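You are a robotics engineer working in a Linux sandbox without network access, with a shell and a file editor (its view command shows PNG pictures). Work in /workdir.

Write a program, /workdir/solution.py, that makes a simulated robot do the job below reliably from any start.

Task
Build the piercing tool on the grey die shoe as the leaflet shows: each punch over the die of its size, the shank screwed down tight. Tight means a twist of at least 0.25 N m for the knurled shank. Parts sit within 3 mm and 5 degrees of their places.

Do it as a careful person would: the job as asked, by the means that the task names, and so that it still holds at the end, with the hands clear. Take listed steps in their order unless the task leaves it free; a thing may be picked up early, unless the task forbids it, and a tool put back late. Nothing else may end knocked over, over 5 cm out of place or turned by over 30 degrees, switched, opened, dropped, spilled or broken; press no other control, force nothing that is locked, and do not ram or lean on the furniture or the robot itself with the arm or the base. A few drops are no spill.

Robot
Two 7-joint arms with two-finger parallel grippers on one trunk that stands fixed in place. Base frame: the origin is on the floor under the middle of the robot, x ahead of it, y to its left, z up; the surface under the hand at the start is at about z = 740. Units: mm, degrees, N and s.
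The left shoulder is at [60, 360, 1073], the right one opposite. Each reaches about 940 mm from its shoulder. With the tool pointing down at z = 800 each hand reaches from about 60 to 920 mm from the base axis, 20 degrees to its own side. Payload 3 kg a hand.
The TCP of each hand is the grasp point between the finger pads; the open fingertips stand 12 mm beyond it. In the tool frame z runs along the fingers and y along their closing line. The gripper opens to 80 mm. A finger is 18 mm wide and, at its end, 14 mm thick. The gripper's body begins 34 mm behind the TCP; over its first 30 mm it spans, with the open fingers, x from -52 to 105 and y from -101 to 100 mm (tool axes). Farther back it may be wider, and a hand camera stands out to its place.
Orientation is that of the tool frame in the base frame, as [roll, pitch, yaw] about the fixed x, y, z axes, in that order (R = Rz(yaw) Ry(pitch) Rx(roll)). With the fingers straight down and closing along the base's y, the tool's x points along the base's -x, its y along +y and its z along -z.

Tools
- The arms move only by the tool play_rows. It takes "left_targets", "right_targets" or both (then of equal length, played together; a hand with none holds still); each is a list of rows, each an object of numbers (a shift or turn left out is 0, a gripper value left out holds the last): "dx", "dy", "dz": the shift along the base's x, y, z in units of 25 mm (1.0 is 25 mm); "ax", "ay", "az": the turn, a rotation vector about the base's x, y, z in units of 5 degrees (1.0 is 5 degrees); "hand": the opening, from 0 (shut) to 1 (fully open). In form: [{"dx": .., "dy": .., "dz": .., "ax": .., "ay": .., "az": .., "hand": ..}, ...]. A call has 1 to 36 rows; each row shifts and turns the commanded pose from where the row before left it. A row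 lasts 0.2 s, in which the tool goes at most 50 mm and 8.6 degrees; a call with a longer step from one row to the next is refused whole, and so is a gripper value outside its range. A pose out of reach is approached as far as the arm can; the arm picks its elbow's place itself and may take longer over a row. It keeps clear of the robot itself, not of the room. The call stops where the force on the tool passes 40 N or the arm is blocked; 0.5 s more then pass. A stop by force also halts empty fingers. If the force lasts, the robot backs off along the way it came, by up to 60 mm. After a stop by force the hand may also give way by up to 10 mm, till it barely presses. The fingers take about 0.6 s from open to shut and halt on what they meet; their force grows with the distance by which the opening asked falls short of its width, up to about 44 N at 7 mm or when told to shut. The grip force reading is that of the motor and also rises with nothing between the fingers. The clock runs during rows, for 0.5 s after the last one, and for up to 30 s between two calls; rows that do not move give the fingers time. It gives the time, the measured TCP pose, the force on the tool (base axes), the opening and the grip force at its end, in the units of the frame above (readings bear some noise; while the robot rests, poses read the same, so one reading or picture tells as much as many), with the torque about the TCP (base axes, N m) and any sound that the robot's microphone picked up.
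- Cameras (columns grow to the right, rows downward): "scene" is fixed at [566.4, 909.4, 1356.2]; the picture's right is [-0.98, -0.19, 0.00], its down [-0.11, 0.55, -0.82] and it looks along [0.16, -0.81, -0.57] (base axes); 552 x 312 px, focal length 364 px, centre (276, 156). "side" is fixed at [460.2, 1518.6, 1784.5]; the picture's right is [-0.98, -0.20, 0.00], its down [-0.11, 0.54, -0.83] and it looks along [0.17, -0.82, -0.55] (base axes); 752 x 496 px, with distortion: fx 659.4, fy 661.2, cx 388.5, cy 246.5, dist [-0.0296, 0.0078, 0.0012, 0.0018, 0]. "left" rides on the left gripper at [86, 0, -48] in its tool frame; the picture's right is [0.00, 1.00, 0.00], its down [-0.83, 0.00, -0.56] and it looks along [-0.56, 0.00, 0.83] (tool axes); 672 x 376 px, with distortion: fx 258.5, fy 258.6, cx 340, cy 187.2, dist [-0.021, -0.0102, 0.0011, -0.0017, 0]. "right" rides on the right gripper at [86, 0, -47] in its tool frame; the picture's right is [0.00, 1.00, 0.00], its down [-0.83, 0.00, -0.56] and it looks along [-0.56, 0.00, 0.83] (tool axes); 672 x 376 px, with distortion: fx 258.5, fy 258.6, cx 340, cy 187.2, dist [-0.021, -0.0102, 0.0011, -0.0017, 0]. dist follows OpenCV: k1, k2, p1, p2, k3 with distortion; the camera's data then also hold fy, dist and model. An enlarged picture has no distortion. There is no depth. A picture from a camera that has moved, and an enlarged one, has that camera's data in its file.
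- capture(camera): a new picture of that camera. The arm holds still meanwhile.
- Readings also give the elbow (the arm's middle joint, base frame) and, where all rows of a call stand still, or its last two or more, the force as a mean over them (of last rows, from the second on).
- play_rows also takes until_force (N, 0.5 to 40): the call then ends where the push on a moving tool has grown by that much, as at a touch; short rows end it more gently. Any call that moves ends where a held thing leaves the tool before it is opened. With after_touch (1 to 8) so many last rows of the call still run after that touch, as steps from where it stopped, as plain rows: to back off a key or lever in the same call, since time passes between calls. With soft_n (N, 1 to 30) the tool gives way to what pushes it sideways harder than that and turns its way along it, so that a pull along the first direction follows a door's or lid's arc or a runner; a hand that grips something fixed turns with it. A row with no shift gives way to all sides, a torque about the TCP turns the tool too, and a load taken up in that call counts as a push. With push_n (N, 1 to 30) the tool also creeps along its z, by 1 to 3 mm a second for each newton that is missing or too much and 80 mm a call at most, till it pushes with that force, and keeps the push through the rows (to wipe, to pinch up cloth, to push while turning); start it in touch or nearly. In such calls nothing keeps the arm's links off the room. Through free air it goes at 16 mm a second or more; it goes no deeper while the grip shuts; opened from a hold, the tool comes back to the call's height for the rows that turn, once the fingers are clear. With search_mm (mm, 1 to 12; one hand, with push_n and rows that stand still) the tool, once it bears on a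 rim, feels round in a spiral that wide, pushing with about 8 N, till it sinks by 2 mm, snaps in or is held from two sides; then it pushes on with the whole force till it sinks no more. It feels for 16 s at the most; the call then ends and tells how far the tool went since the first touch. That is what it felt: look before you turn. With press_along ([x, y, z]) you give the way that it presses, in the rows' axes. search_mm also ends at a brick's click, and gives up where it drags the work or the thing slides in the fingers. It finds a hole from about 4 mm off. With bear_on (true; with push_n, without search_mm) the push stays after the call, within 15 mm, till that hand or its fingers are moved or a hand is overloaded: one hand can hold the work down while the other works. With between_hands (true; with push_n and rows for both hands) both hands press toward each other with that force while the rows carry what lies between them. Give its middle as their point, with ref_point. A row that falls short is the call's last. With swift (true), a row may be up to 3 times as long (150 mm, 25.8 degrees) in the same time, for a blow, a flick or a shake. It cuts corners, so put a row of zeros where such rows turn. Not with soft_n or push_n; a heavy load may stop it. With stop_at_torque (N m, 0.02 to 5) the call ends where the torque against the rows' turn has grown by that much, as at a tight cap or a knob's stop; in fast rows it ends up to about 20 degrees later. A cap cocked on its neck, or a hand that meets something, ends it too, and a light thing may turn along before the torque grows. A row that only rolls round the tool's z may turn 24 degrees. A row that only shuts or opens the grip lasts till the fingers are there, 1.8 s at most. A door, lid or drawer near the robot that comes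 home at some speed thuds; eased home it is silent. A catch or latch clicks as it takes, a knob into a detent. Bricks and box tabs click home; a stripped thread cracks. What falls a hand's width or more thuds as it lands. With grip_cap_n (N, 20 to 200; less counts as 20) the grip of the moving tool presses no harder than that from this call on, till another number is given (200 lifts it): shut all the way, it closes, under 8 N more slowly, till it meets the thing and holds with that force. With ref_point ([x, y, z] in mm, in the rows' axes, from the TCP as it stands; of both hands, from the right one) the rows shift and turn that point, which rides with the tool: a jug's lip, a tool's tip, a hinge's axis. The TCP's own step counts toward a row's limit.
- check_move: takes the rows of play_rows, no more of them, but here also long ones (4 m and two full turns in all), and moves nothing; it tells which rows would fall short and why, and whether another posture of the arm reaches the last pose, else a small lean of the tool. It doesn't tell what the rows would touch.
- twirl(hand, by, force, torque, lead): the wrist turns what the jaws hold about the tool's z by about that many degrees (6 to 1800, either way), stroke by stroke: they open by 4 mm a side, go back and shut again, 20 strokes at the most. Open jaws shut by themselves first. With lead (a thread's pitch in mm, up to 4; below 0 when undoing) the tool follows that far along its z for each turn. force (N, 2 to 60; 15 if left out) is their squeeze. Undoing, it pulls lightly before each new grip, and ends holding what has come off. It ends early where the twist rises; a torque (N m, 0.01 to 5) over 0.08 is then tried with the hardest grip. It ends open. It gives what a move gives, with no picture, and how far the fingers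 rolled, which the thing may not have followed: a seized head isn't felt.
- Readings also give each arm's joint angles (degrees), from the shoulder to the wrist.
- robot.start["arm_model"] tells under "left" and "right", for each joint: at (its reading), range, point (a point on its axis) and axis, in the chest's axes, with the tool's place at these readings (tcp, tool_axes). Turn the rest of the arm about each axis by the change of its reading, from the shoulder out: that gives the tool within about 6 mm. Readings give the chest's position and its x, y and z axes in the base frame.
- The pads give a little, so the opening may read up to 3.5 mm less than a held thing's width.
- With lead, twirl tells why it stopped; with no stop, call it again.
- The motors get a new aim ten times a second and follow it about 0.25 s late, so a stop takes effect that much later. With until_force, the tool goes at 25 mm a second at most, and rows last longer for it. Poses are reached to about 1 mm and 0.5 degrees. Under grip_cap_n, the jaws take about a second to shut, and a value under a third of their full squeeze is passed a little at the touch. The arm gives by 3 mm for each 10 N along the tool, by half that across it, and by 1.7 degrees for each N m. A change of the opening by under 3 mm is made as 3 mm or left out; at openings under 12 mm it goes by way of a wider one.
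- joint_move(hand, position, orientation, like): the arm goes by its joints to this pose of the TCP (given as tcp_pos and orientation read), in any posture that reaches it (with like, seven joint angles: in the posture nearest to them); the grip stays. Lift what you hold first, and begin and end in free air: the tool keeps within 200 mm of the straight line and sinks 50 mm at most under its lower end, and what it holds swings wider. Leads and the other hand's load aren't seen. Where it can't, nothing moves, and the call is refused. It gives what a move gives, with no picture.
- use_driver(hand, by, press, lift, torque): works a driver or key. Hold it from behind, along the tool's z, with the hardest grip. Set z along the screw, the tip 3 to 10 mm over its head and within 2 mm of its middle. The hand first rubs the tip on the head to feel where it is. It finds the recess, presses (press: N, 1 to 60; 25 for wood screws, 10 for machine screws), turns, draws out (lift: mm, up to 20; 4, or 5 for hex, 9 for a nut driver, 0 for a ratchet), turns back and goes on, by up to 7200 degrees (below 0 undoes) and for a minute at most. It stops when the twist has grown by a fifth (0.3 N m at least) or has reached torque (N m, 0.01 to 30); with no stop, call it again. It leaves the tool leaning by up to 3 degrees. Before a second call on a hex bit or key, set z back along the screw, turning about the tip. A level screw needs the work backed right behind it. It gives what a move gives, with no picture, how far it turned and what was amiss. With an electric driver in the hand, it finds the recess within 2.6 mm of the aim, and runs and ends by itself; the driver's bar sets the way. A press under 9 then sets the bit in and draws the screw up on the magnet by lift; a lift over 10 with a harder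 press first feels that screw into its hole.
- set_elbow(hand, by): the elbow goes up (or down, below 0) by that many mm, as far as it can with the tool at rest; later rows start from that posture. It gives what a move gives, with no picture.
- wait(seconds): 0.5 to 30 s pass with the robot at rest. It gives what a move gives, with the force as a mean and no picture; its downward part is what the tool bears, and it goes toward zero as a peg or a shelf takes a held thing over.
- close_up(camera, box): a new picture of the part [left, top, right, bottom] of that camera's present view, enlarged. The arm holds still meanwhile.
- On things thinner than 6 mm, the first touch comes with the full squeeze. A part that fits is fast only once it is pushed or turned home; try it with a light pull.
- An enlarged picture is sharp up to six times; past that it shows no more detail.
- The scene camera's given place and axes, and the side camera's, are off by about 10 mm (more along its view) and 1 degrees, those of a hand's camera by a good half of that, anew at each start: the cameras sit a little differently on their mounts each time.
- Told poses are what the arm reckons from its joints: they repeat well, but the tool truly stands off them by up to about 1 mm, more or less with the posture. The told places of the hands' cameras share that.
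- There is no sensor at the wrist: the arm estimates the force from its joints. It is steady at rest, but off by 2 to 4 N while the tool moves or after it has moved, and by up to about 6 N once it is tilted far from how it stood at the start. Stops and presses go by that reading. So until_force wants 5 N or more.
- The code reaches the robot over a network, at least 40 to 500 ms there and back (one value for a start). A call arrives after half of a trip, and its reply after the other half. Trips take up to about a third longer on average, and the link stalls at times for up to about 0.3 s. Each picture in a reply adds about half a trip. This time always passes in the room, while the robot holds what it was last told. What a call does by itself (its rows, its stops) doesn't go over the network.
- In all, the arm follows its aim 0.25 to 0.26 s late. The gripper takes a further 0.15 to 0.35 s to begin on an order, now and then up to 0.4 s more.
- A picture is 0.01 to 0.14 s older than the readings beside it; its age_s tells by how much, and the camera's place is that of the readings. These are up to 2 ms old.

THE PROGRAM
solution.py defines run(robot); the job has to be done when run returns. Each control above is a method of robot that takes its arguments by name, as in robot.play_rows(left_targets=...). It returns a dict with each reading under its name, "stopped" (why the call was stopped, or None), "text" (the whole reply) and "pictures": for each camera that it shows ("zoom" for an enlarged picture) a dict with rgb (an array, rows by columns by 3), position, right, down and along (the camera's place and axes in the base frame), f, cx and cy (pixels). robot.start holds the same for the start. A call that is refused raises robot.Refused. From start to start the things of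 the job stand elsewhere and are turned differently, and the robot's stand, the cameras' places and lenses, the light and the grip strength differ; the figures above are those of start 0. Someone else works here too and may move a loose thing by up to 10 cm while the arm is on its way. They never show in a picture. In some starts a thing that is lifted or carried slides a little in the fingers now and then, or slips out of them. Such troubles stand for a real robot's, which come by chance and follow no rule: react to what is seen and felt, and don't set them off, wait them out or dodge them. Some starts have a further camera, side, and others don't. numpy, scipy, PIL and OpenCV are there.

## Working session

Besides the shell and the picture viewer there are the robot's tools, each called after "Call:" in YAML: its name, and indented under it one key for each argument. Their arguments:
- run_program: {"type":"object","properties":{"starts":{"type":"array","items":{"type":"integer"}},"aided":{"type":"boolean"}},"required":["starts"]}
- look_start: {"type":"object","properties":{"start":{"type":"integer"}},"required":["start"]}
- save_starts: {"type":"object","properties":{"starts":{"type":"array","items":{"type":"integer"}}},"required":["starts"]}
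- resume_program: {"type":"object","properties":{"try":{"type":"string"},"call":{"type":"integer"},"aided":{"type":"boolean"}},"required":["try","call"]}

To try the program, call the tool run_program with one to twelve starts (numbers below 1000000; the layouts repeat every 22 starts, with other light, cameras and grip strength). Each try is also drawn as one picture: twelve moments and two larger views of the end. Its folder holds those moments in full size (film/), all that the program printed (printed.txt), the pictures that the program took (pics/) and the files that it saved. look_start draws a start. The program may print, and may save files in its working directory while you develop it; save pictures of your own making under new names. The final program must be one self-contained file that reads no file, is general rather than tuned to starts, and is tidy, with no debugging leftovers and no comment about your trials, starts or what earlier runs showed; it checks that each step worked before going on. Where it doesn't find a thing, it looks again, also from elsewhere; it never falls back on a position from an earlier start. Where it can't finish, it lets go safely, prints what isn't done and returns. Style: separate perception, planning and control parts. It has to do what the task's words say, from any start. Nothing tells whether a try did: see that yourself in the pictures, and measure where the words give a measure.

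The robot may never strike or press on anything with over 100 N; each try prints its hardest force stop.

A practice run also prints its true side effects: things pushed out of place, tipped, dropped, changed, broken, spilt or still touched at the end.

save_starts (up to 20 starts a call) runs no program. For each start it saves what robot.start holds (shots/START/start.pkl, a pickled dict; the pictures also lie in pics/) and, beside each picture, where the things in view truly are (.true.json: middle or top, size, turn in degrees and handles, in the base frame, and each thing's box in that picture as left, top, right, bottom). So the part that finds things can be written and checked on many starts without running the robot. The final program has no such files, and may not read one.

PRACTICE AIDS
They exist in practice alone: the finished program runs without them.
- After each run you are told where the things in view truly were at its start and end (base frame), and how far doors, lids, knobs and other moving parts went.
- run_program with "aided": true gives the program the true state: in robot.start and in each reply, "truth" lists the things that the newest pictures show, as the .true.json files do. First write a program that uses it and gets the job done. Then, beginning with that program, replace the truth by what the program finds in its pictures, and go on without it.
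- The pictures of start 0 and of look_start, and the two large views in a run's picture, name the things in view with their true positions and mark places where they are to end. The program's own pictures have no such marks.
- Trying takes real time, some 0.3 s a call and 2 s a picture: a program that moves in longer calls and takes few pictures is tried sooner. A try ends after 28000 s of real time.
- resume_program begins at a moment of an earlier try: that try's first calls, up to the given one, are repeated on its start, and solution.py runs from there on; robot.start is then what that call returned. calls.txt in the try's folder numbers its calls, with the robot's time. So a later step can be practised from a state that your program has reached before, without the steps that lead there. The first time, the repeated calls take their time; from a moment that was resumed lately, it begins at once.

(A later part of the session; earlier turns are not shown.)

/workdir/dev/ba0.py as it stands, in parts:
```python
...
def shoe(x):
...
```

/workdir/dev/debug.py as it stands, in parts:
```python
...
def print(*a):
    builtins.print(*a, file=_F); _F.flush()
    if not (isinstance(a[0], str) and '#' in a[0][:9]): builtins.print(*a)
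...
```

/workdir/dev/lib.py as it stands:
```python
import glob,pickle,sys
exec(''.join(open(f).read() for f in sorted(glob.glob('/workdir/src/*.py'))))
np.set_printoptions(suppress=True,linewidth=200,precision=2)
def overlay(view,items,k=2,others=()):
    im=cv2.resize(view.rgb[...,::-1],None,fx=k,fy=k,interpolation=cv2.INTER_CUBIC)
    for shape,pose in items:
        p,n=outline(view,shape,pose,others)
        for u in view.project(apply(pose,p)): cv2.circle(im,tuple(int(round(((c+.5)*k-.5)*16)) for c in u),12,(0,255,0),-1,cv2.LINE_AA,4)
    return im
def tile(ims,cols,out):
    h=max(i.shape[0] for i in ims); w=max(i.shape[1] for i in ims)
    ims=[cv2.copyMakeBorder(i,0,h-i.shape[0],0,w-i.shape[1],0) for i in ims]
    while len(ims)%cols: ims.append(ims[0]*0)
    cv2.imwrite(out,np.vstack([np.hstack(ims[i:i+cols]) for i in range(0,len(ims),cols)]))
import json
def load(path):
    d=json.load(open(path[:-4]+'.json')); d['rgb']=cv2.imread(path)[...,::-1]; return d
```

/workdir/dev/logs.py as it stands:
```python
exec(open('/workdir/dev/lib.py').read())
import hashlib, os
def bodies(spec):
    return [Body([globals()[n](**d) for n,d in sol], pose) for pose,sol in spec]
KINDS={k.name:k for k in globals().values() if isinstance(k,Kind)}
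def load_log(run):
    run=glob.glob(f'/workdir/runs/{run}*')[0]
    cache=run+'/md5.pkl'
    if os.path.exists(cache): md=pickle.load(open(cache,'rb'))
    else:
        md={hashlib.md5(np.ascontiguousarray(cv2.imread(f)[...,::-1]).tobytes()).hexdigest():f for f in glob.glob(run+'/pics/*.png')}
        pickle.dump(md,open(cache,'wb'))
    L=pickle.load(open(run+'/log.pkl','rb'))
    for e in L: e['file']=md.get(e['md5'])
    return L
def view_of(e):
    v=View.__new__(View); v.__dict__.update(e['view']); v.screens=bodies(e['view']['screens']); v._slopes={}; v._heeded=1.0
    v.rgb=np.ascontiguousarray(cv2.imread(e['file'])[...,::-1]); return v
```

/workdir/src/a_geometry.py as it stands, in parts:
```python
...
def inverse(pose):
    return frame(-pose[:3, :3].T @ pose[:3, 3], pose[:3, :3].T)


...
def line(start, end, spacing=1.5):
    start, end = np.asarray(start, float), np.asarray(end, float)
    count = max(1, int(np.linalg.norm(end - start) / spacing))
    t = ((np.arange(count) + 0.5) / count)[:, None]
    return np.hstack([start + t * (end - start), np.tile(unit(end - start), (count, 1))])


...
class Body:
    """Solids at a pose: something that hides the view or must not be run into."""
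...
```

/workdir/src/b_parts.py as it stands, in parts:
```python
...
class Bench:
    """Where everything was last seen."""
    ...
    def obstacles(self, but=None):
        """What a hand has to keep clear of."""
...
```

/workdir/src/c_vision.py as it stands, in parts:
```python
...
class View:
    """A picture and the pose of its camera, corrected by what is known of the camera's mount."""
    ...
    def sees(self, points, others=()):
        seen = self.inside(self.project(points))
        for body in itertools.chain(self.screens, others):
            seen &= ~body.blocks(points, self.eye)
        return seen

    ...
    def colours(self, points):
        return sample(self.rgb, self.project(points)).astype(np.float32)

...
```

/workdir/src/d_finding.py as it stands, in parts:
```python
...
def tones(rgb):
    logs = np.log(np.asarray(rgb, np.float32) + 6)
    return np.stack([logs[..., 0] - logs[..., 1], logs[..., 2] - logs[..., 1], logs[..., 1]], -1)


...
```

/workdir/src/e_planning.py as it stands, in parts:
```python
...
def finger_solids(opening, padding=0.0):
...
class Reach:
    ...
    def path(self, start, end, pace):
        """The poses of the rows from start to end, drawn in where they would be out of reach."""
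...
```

```bash
cd /workdir; cat dev/t10.py; cat dev/t14.py | head -40; grep -n capture runs/054_start5/calls.txt | tail -16; grep -n capture runs/054_start14/calls.txt | tail -16; ls runs/054_start5/pics | grep png | tail -40 | tr '\n' ' '
```

```text
exec(open('/workdir/dev/logs.py').read())
def bench_at(run, n):
    start,S=pickle.load(open(glob.glob(f'/workdir/runs/{run}*')[0]+'/states.pkl','rb')); st=S[min(n,max(S))]; b=Bench()
    for t,(pose,fitted),(former,trace) in zip(b.parts,st['parts'],st['lost']): t.pose,t.fitted,t.former,t.trace=pose,fitted,former,trace
    b.shoe.pose,b.rack.pose,b.holder=st['shoe'],st['rack'],st['holder']; b.eyes=st['eyes']
    return b
def true_of(e,b):
    kind=KINDS[e['kind']]
    ts=[t for t in e['truth'] if all(k in t['name'] for k in kind.name.split()[-3:])]
    ts=[t for t in ts if not any(np.linalg.norm(middle_of(k.kind.shape,k.pose)-t['centre'])<5 for k in b.known() if k.kind is kind)]
    return ts[0] if ts else None
def sectors(view,shape,pose):
    edges=shape.edges(apply(inverse(pose),view.eye)); P=apply(pose,edges[:,:3])
    px=view.project(P); step=view.project(apply(pose,edges[:,:3]+.1*edges[:,3:]))-px; nrm=unit(step[:,::-1]*[1,-1])
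    off,cr=edge_candidates(view,px,nrm,2.5); c=(cr*np.exp(-.5*(off/1.2)**2)).max(1)
    eye=apply(inverse(pose),view.eye); flank=np.abs(edges[:,5])>.1
    g=np.where(flank,np.cross(eye,edges[:,:3])[:,2]>0,2+(edges[:,2]>shape.height/2))
    return np.array([c[g==i].mean() if (g==i).any() else np.nan for i in range(4)])
if __name__=='__main__':
  for run in sys.argv[1:]:
    for e in load_log(run):
        if e['tag'] not in('lead','follow') or not KINDS[e['kind']].shape.round: continue
        kind=KINDS[e['kind']]; b=bench_at(run,e['n']-1); t=true_of(e,b); v=view_of(e); mid=middle_of(kind.shape,e['pose'])
        d=np.linalg.norm(mid-t['centre']) if t else 999
        if d<30 or e['score']>.42:
            tn=flank_tones(v,kind.shape,e['pose']); like=np.exp(-.5*(((tn-kind.tint.mean)/kind.tint.tolerance)[:,:2]**4).sum(1)).mean()
            print(run[-2:],e['n'],e['tag'][0],kind.name[-8:],f"d{d:.0f} l{lean_of(e['pose']):.0f}/{t and t['tilt']} {e['score']:.2f}",sectors(v,kind.shape,e['pose']),f'{like:.2f}')
import re,glob,sys,pickle,numpy as np,collections
T=collections.defaultdict(list);F=collections.defaultdict(list)
for d in sorted(sum((glob.glob(f'/workdir/runs/{r}*') for r in sys.argv[1:]),[])):
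    try: L=open(d+'/log.txt').read().split('PLAN')[0].split('\n')
    except: continue
    recs=[]
    for i,l in enumerate(L):
        if ' tint ' in l:
            ms=[re.search(r'#(\d+) +fit ([a-z ]+) ([\d.]+) n(\d+) \[([^]]*)\]',x) for x in L[i-1:i]]
            m=ms[0]; t=float(l.split()[-1]); p=np.array(m[5].split(),float)
            recs.append((m[2],float(m[3]),t,p,int(m[4]),int(m[1])))
    S=pickle.load(open(d+'/states.pkl','rb'))[1]
    n0=max(int(x) for x in re.findall(r'#(\d+)',' '.join(L))); st=S[min(n0,max(S))]
    names=['large die button','small die button','guide pillar','guide pillar','stripper plate','die spring','die spring','top plate','large punch','small punch','shank']
    for k,s,t,p,n,c in recs:
        ref=[P[:3,3] for nm,(P,f) in zip(names,st['parts']) if nm==k and P is not None] if k!='rack' else [np.array([820,-135+st['shoe'][1,3]-130,740])]
        ok=any(np.linalg.norm((p-r)[:2])<8 for r in ref)
        (T if ok else F)[k].append((round(s*min(1,t/.5),2),n,d[-11:].replace('start','')+':'+str(c)))
for k in T:
    print(k,'T',len(T[k]),sorted(T[k])[:3],'med',np.median([x[0] for x in T[k]]),'\n    F',len(F[k]),sorted(F[k])[::-1][:4])
517:517 800.4 s capture
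518:518 800.7 s capture
521:521 804.8 s capture
522:522 805.1 s capture
529:529 821.1 s capture
530:530 821.4 s capture
534:534 825.5 s capture
535:535 825.8 s capture
538:538 829.6 s capture
539:539 829.9 s capture
542:542 832.9 s capture
543:543 833.2 s capture
547:547 840.9 s capture
548:548 841.2 s capture
550:550 843.8 s capture
551:551 844.1 s capture
512:512 832.4 s capture
513:513 832.9 s capture
517:517 839.1 s capture
518:518 839.5 s capture
525:525 846.0 s capture
526:526 846.4 s capture
529:529 849.3 s capture
530:530 849.8 s capture
534:534 854.8 s capture
535:535 855.2 s capture
538:538 860.0 s capture
539:539 860.5 s capture
542:542 868.0 s capture
543:543 868.5 s capture
547:547 873.5 s capture
548:548 873.9 s capture
542_left.png 543_zoom.png 544_zoom.png 545_zoom.png 547_left.png 548_left.png 549_zoom.png 551_left.png 552_left.png 553_zoom.png 556_left.png 557_left.png 558_zoom.png 561_right.png 562_right.png 564_right.png 565_right.png 568_left.png 569_left.png 570_zoom.png 571_zoom.png 572_zoom.png 574_zoom.png 576_left.png 577_left.png 578_zoom.png 579_zoom.png 581_left.png 582_left.png 583_zoom.png 585_left.png 586_left.png 587_zoom.png 590_left.png 591_left.png 592_zoom.png 595_right.png 596_right.png 598_right.png 599_right.png 
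```

```bash
cd /workdir; ls runs/054_start14/pics | grep png | tail -50 | tr '\n' ' '; cat runs/054_start5/pics/569_left.json; python3 - <<'E'
import cv2,numpy as np
ims=[cv2.imread(f'/workdir/runs/054_start5/pics/{n}_left.png') for n in (569,577,582,586)]
cv2.imwrite('/workdir/v/a.png',np.vstack([np.hstack(ims[:2]),np.hstack(ims[2:])]))
E
```

```text
526_left.png 527_zoom.png 528_zoom.png 529_zoom.png 531_left.png 532_left.png 533_zoom.png 534_zoom.png 535_zoom.png 536_zoom.png 539_zoom.png 541_left.png 542_left.png 545_right.png 546_right.png 547_zoom.png 548_zoom.png 551_left.png 552_left.png 553_zoom.png 556_right.png 557_right.png 560_left.png 561_left.png 563_zoom.png 566_left.png 567_left.png 568_zoom.png 569_zoom.png 570_zoom.png 571_zoom.png 572_zoom.png 574_left.png 575_left.png 576_zoom.png 578_left.png 579_left.png 580_zoom.png 581_zoom.png 583_left.png 584_left.png 585_zoom.png 587_left.png 588_left.png 591_right.png 592_right.png 593_zoom.png 594_zoom.png 596_right.png 597_right.png {"position": [541.1, 508.8, 1046.2], "right": [0.0037, 1.0, 0.0002], "down": [0.8285, -0.0031, 0.56], "along": [0.56, -0.0019, -0.8285], "f": 258.5, "cx": 340.0, "cy": 187.2, "fy": 258.6, "dist": [-0.021, -0.0102, 0.0011, -0.0017, 0], "model": "radial", "age_s": 0.027}
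```

View /workdir/v/a.png

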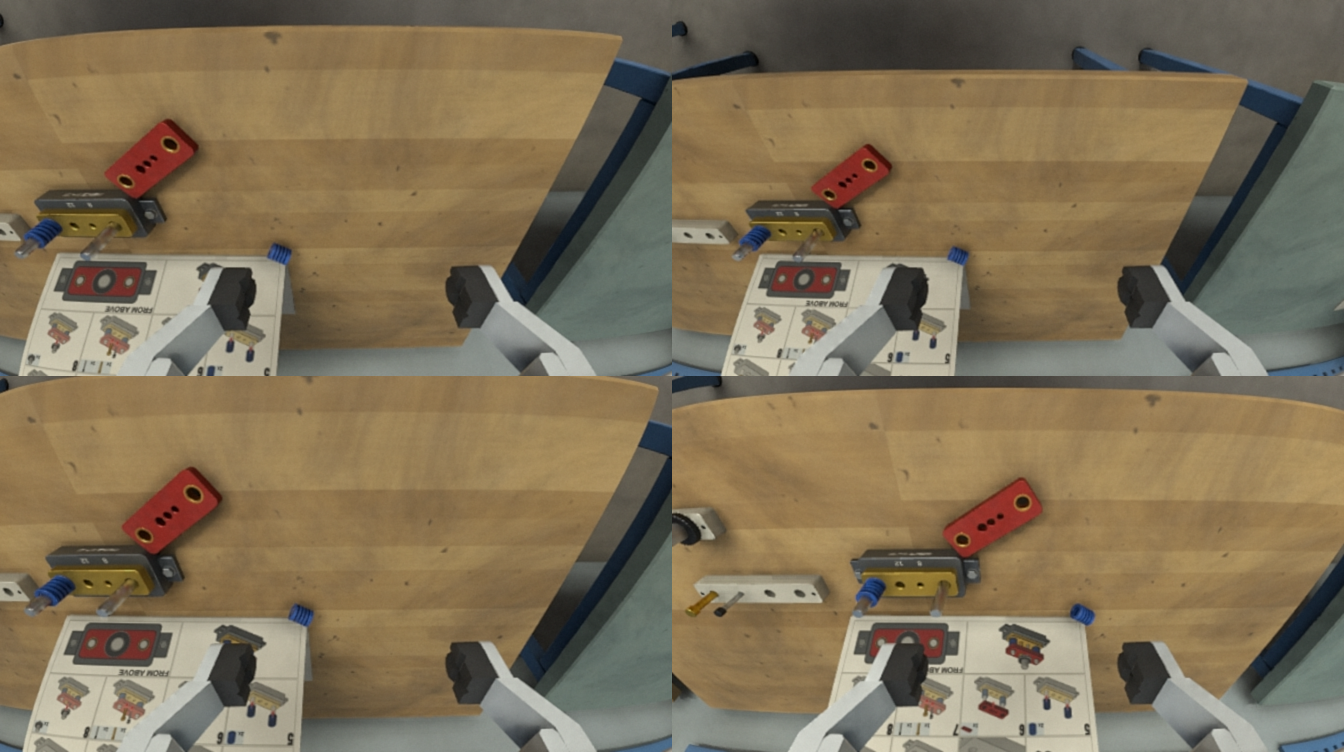

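```bash
cd /workdir; python3 - <<'E'
import cv2,numpy as np
ims=[cv2.imread(f'/workdir/runs/054_start14/pics/{n}.png') for n in ('542_left','546_right','588_left','592_right')]
cv2.imwrite('/workdir/v/a.png',np.vstack([np.hstack(ims[:2]),np.hstack(ims[2:])]))
E
```

```text
(no output)
```

View /workdir/v/a.png

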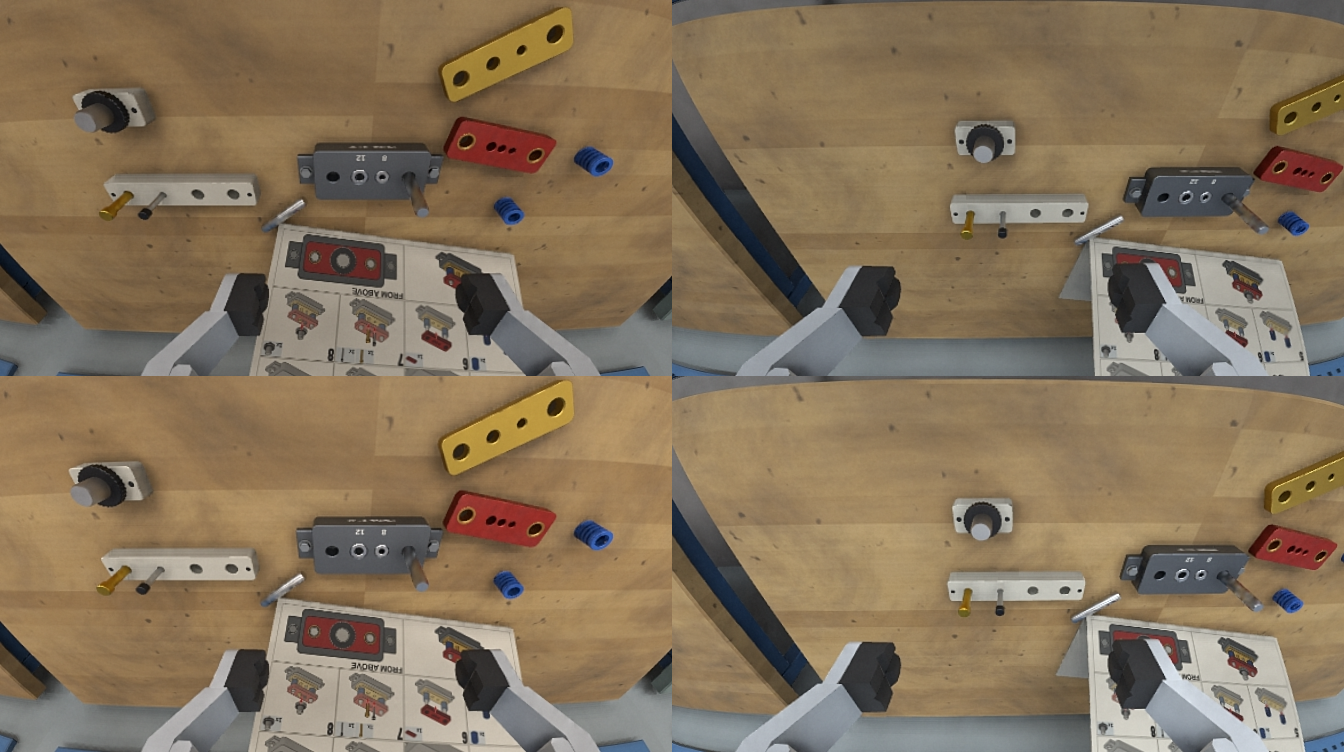

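```bash
cd /workdir; ls shots | tr '\n' ' '; python3 - <<'E'
import json,glob
for s in sorted(glob.glob('/workdir/shots/*'),key=lambda s:int(s.split('/')[-1])):
    fs=glob.glob(s+'/**/*.true.json',recursive=True)
    for f in fs[:1]:
        d=json.load(open(f))
        d=d if isinstance(d,list) else d.get('things',d)
        print(s[-2:],[ (t['name'],t.get('centre',t.get('middle')),t.get('size'),t.get('yaw',t.get('turn'))) for t in d if 'leaf' in t['name'] or 'stand' in t['name'] or 'card' in t['name']] or [t['name'] for t in d])
        break
    if s.endswith('/3'): break
E
cat dev/t9.py | head -40
```

```text
0 1 10 11 12 13 14 15 16 17 18 19 2 3 4 5 6 7 8 9 /0 ['stripper plate', 'top plate', 'guide pillar', 'small die button', 'blue die spring', 'small punch', 'guide pillar', 'large die button', 'blue die spring', 'large punch', 'knurled shank']
/1 ['stripper plate', 'top plate', 'guide pillar', 'small die button', 'blue die spring', 'small punch', 'guide pillar', 'large die button', 'blue die spring', 'large punch', 'knurled shank']
/2 ['stripper plate', 'top plate', 'guide pillar', 'small die button', 'blue die spring', 'small punch', 'guide pillar', 'large die button', 'blue die spring', 'large punch', 'knurled shank']
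/3 ['stripper plate', 'top plate', 'guide pillar', 'small die button', 'blue die spring', 'small punch', 'guide pillar', 'large die button', 'blue die spring', 'large punch', 'knurled shank']
import sys; args=sys.argv[1:]; __name__='x'
exec(open('/workdir/dev/t7.py').read())
rng=np.random.default_rng(int(args[0])); N=int(args[1])
for i in map(int,args[2:]):
  fails=0
  for trial in range(N):
    n=int(rng.integers(20)); b=bench_of(n); arms=arms_of(n)
    if any(t.pose is None for t in b.parts): continue
    for t,step in zip(b.parts[:i],LEAFLET): t.pose=b.berth(step).pose; t.fitted=True
    th=b.parts[i]; kind=th.kind; home=th.pose[:3,3].copy(); berth=b.berth(LEAFLET[i])
    while True:
        place=np.r_[home[:2]+rng.normal(0,45,2),740]; pose=laid(kind.shape,place,rng.uniform(0,360),rng.choice(kind.rests))
        if place[0]>560 and place[0]<905 and min(o.distance(apply(pose,np.vstack([kind.shape.hull*[1,1,f] for f in(.25,.5,.75,1)]))).min() for o in b.obstacles(but=th))>0: break
    th.pose=pose; out=[f'{kind.name} {place[:2].round()} b{bearing_of(pose):.0f} l{lean_of(pose):.0f}:']; t0=time.time()
    for _ in range(6):
        g=plan_next_move(arms,[th],berth,b)
        if g.arm is None:
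            t1=time.time(); p=None
            if p is None: out+=[f'{time.time()-t1:.0f}s','FAIL']; fails+=1; break
            d=(p[2]-p[1])[:3,3]; th.pose=shifted(th.pose,d-10*unit(d)); out.append(f'SHOVE {p[0].side[0]} t{tilt_of(p[1]):.0f} {d[:2].round()} {time.time()-t1:.0f}s'); continue
        th.pose=g.grip.pose; out.append(tell(g,b))
        if g.berth is berth: break
        out.append(f'[{g.berth.pose[0,3]:.0f},{g.berth.pose[1,3]:.0f} l{lean_of(g.berth.pose):.0f}]'); th.pose=rocked(kind,g.berth.pose)
    else: out.append('LOOP')
    if 'SHOVE' in str(out) or out[-1] in('FAIL','LOOP'): print(*out,f'{time.time()-t0:.0f}s')
  print('==',kind.name,fails,'of',N)
```

```bash
cd /workdir; cat dev/t7.py; python3 - <<'E'
import pickle
for s in (5,14):
    L=pickle.load(open(f'/workdir/runs/054_start{s}/log.pkl','rb'))
    seen={}
    for e in L:
        for t in e['truth'] or []:
            if t['tilt']>20: seen[t['name']]=t
    print(seen)
E
```

```text
exec(open('/workdir/dev/lib.py').read())
import time,types
K={'stripper plate':STRIPPER,'top plate':TOP_PLATE,'small die button':SMALL_BUTTON,'large die button':LARGE_BUTTON,'blue die spring':SPRING,'knurled shank':SHANK,'guide pillar':PILLAR,'small punch':SMALL_PUNCH,'large punch':LARGE_PUNCH}
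def bench_of(n):
    T={}
    for f in glob.glob(f'shots/{n}/pics/*.true.json'):
        for t in json.load(open(f))['things']: T[(t['name'],tuple(t['centre']))]=t
    b=Bench(); dy=-100*(n==12); b.shoe.pose=upright([790,130+dy,740],-90); b.rack.pose=upright([820,-135+dy,740],-90); b.holder=np.array([700,-180+dy,740.])
    for t in T.values():
        if t['name'] in K: next(p for p in b.unseen() if p.kind is K[t['name']]).pose=upright([*t['centre'][:2],t['foot_top_z'][0]],t['yaw'])
    return b
def arms_of(n):
    s=pickle.load(open(f'shots/{n}/start.pkl','rb')); return [types.SimpleNamespace(side=k,reach=Reach(s,k)) for k in('left','right')]
def tell(g,b):
    c,T=plan_placing(g.arm.reach,g.thing.kind,g.grip.width,g.grip.held,g.berth,b,b.obstacles(but=g.thing)); R=g.arm.reach
    return f"{g.arm.side[0]}{g.cost:.0f} t{tilt_of(g.tool):.0f}>{tilt_of(T):.0f} {R.twist(g.tool):.0f}>{R.twist(T):.0f} w{g.grip.width:.0f}+{g.opening-g.grip.width:.0f}"
if __name__=='__main__':
  for n in map(int,sys.argv[1:]):
    b=bench_of(n); arms=arms_of(n); out=[]; t0=time.time()
    for step in LEAFLET:
        berth=b.berth(step)
        g=plan_next_move(arms,[t for t in b.known() if t.kind is step.kind and not t.fitted],berth,b)
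        out.append(tell(g,b).split(' w')[0]+' STOP'*(g.berth is not berth)); g.thing.pose=berth.pose; g.thing.fitted=True
    print(n,' | '.join(out),f'{time.time()-t0:.1f}s')
{'small die button': {'name': 'small die button', 'centre': [790.0, 145.0, 758.0], 'size': [18.0, 18.0, 16.0], 'yaw': -21.0, 'tilt': 180, 'foot_top_z': [750.0, 766.0]}, 'blue die spring': {'name': 'blue die spring', 'centre': [879.0, 401.0, 754.0], 'size': [29.0, 29.0, 32.0], 'yaw': 147.0, 'tilt': 90, 'foot_top_z': [739.0, 770.0]}}
{'guide pillar': {'name': 'guide pillar', 'centre': [871.0, 1.0, 748.0], 'size': [16.0, 16.0, 92.0], 'yaw': -140.0, 'tilt': 90, 'foot_top_z': [738.0, 758.0]}}
```

View /workdir/start0/pics/000_scene.png

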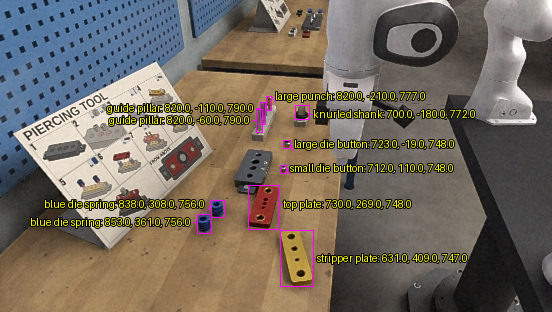

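```bash
cd /workdir; for d in runs/04[5-9]* runs/05*; do n=$(ls $d/pics 2>/dev/null | wc -l); [ -f $d/states.pkl ] && echo -n "$(basename $d):$n "; done; echo; head -30 runs/053_start66/calls.txt | cut -c1-60 | tr '\n' ';'; ls runs/053_start66/pics | grep png | head -20 | tr '\n' ' '; df -h /workdir | tail -1
cat > dev/t15.py <<'E'
import sys,time; args=sys.argv[1:]; __name__='x'
exec(open('/workdir/dev/t10.py').read())
def pictures_of(run):
    d=glob.glob(f'/workdir/runs/{run}')[0]
    calls=[(int(l.split()[0]),l.split()[3]) for l in open(d+'/calls.txt') if l[0].isdigit() and l.split()[3] in('capture','close_up')]
    files=sorted((f for f in glob.glob(d+'/pics/*.png') if not os.path.basename(f).startswith('000')),key=lambda f:int(os.path.basename(f).split('_')[0]))
    assert len(calls)==len(files),(len(calls),len(files))
    return [(n,k,f) for (n,k),f in zip(calls,files)]
_S={}
def bench_at(run,n):
    if run not in _S: _S[run]=pickle.load(open(f'/workdir/runs/{run}/states.pkl','rb'))
    start,S=_S[run]; st=S[min(n,max(S))]; b=Bench(); b.todo=st['todo']
    for t,(pose,fitted),(former,trace) in zip(b.parts,st['parts'],st['lost']): t.pose,t.fitted,t.former,t.trace=pose,fitted,former,trace
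    b.shoe.pose,b.rack.pose,b.holder=st['shoe'],st['rack'],st['holder']; b.eyes=st['eyes']; b.start=start
    return b
def wide_at(run,n,f):
    b=bench_at(run,n-1); side=f[:-4].split('_')[-1]; mount,wood,on_tool=b.eyes[side]
    v=View(load(f),mount,wood); v.tool=v.told@inverse(on_tool); v.screens=[Body(finger_solids(80,padding=1.5),v.tool)]
    return v,b
def wides(run):
    P=pictures_of(run)
    return [(n,f) for (n0,k0,_),(n,k,f) in zip(P,P[1:]) if k==k0=='capture' and n==n0+1]
E
```

```text
045_start100:228 045_start55:238 045_start57:232 045_start58:254 045_start59:254 045_start60:288 045_start61:280 045_start62:232 045_start63:234 045_start78:240 046_start58:14 047_start66:300 047_start67:244 047_start68:236 047_start69:242 047_start70:298 047_start71:256 047_start72:252 047_start73:242 047_start74:278 047_start75:250 047_start76:242 047_start77:250 048_start66:0 049_start66:4 050_start71:0 053_start122:270 053_start66:298 053_start71:246 053_start79:346 053_start80:248 053_start81:234 053_start82:248 053_start83:246 053_start84:234 053_start85:236 053_start88:236 053_start89:292 054_start1:330 054_start12:342 054_start14:668 054_start16:746 054_start18:352 054_start19:326 054_start3:626 054_start5:564 054_start7:382 054_start9:336 
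1 2.8 s play_rows;2 4.3 s play_rows;3 4.5 s capture;4 4.7 s capture;5 5.5 s close_up;6 9.3 s play_rows;7 9.5 s close_up;8 13.3 s play_rows;9 13.4 s close_up;10 17.5 s play_rows;11 17.6 s close_up;12 23.3 s play_rows;13 23.4 s close_up;14 28.9 s play_rows;15 29.2 s close_up;16 31.7 s play_rows;17 31.9 s close_up;18 39.5 s play_rows;19 44.0 s play_rows;20 44.2 s close_up;21 51.1 s play_rows;22 51.2 s close_up;23 53.8 s play_rows;24 53.9 s close_up;25 62.0 s play_rows;26 64.5 s play_rows;27 64.7 s capture;28 64.9 s capture;29 65.8 s close_up;30 66.2 s close_up;000_left.png 000_right.png 000_scene.png 000_side.png 003_left.png 004_left.png 005_zoom.png 008_zoom.png 011_zoom.png 013_zoom.png 016_zoom.png 019_zoom.png 021_zoom.png 025_zoom.png 028_zoom.png 030_zoom.png 034_left.png 035_left.png 036_zoom.png 037_zoom.png /dev/vda        252G  5.6G   76G   7% /
```

```bash
cd /workdir; cat > /tmp/a.py <<'E'
exec(open('/workdir/dev/t15.py').read())
runs=[os.path.basename(d) for d in sorted(glob.glob('runs/047*')+glob.glob('runs/053*'))]
ims=[]
for run in runs[:12]+runs[15:23]:
    W=[(n,f) for n,f in wides(run) if bench_at(run,n).todo==13]
    # last left survey view
    n,f=[w for w in W if 'left' in w[1] and load(w[1])['position'][1]>200][-1]
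    v,b=wide_at(run,n,f)
    xs,ys=np.arange(780,1080,2.),np.arange(-150,550,2.)
    cells=np.stack(np.broadcast_arrays(xs[:,None],ys[None],740.),-1)
    im=np.ascontiguousarray(v.colours(cells).astype(np.uint8)[...,::-1]); cv2.putText(im,run[4:],(2,12),0,.45,(0,0,255),1)
    for x in (850,900,950,1000): cv2.line(im,(0,(x-780)//2),(8,(x-780)//2),(0,0,255))
    ims.append(im)
tile(ims,4,'v/a.png')
E
python3 /tmp/a.py
```

```text
(no output)
```

View /workdir/v/a.png

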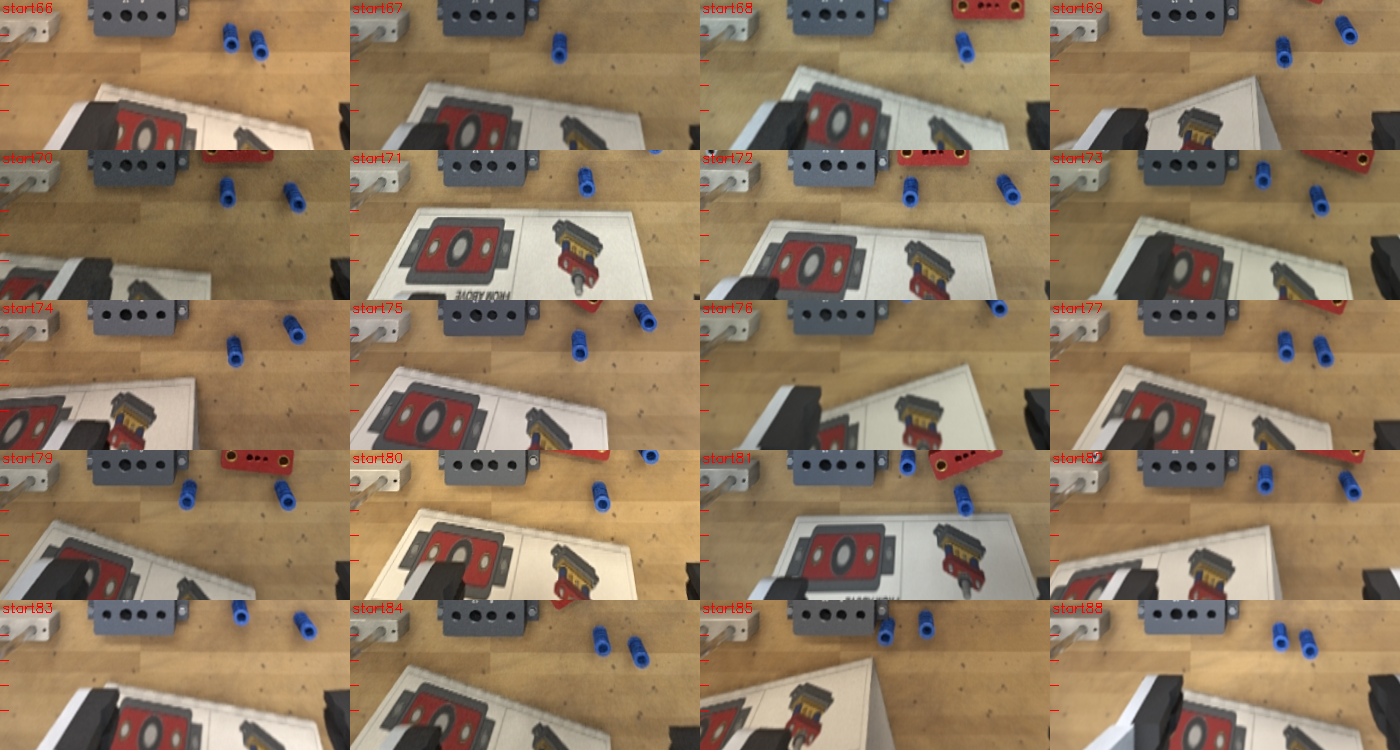

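```bash
cd /workdir; cat > /tmp/a.py <<'E'
exec(open('/workdir/dev/t15.py').read())
runs=[os.path.basename(d) for d in sorted(glob.glob('runs/045*')+glob.glob('runs/047*')+glob.glob('runs/053*'))]
R=[]
for run in runs:
  W=[(n,f) for n,f in wides(run) if bench_at(run,n).todo==13]
  for side in ('left','right'):
    n,f=[w for w in W if side in w[1]][-1]
    v,b=wide_at(run,n,f)
    xs,ys=np.arange(880,1100,2.),np.arange(-250,550,2.)
    cells=np.stack(np.broadcast_arrays(xs[:,None],ys[None],740.),-1).reshape(-1,3)
    t=tones(v.colours(cells))-v.wood
    ok=v.sees(cells,b.obstacles())&(t[:,1]>.13)&(t[:,0]<-.05)&(t[:,2]>.05)
    if ok.sum()>500: R.append(np.r_[np.median(t[ok],0),np.percentile(t[ok],84,0)-np.median(t[ok],0)])
R=np.array(R); print(len(R)); print(np.percentile(R,[0,5,50,95,100],axis=0))
E
python3 /tmp/a.py
```

```text
68
[[-0.18  0.23  0.2   0.    0.    0.02]
 [-0.16  0.24  0.23  0.    0.01  0.03]
 [-0.15  0.25  0.41  0.01  0.01  0.06]
 [-0.14  0.26  0.53  0.01  0.02  0.11]
 [-0.13  0.26  0.58  0.03  0.03  0.15]]
```

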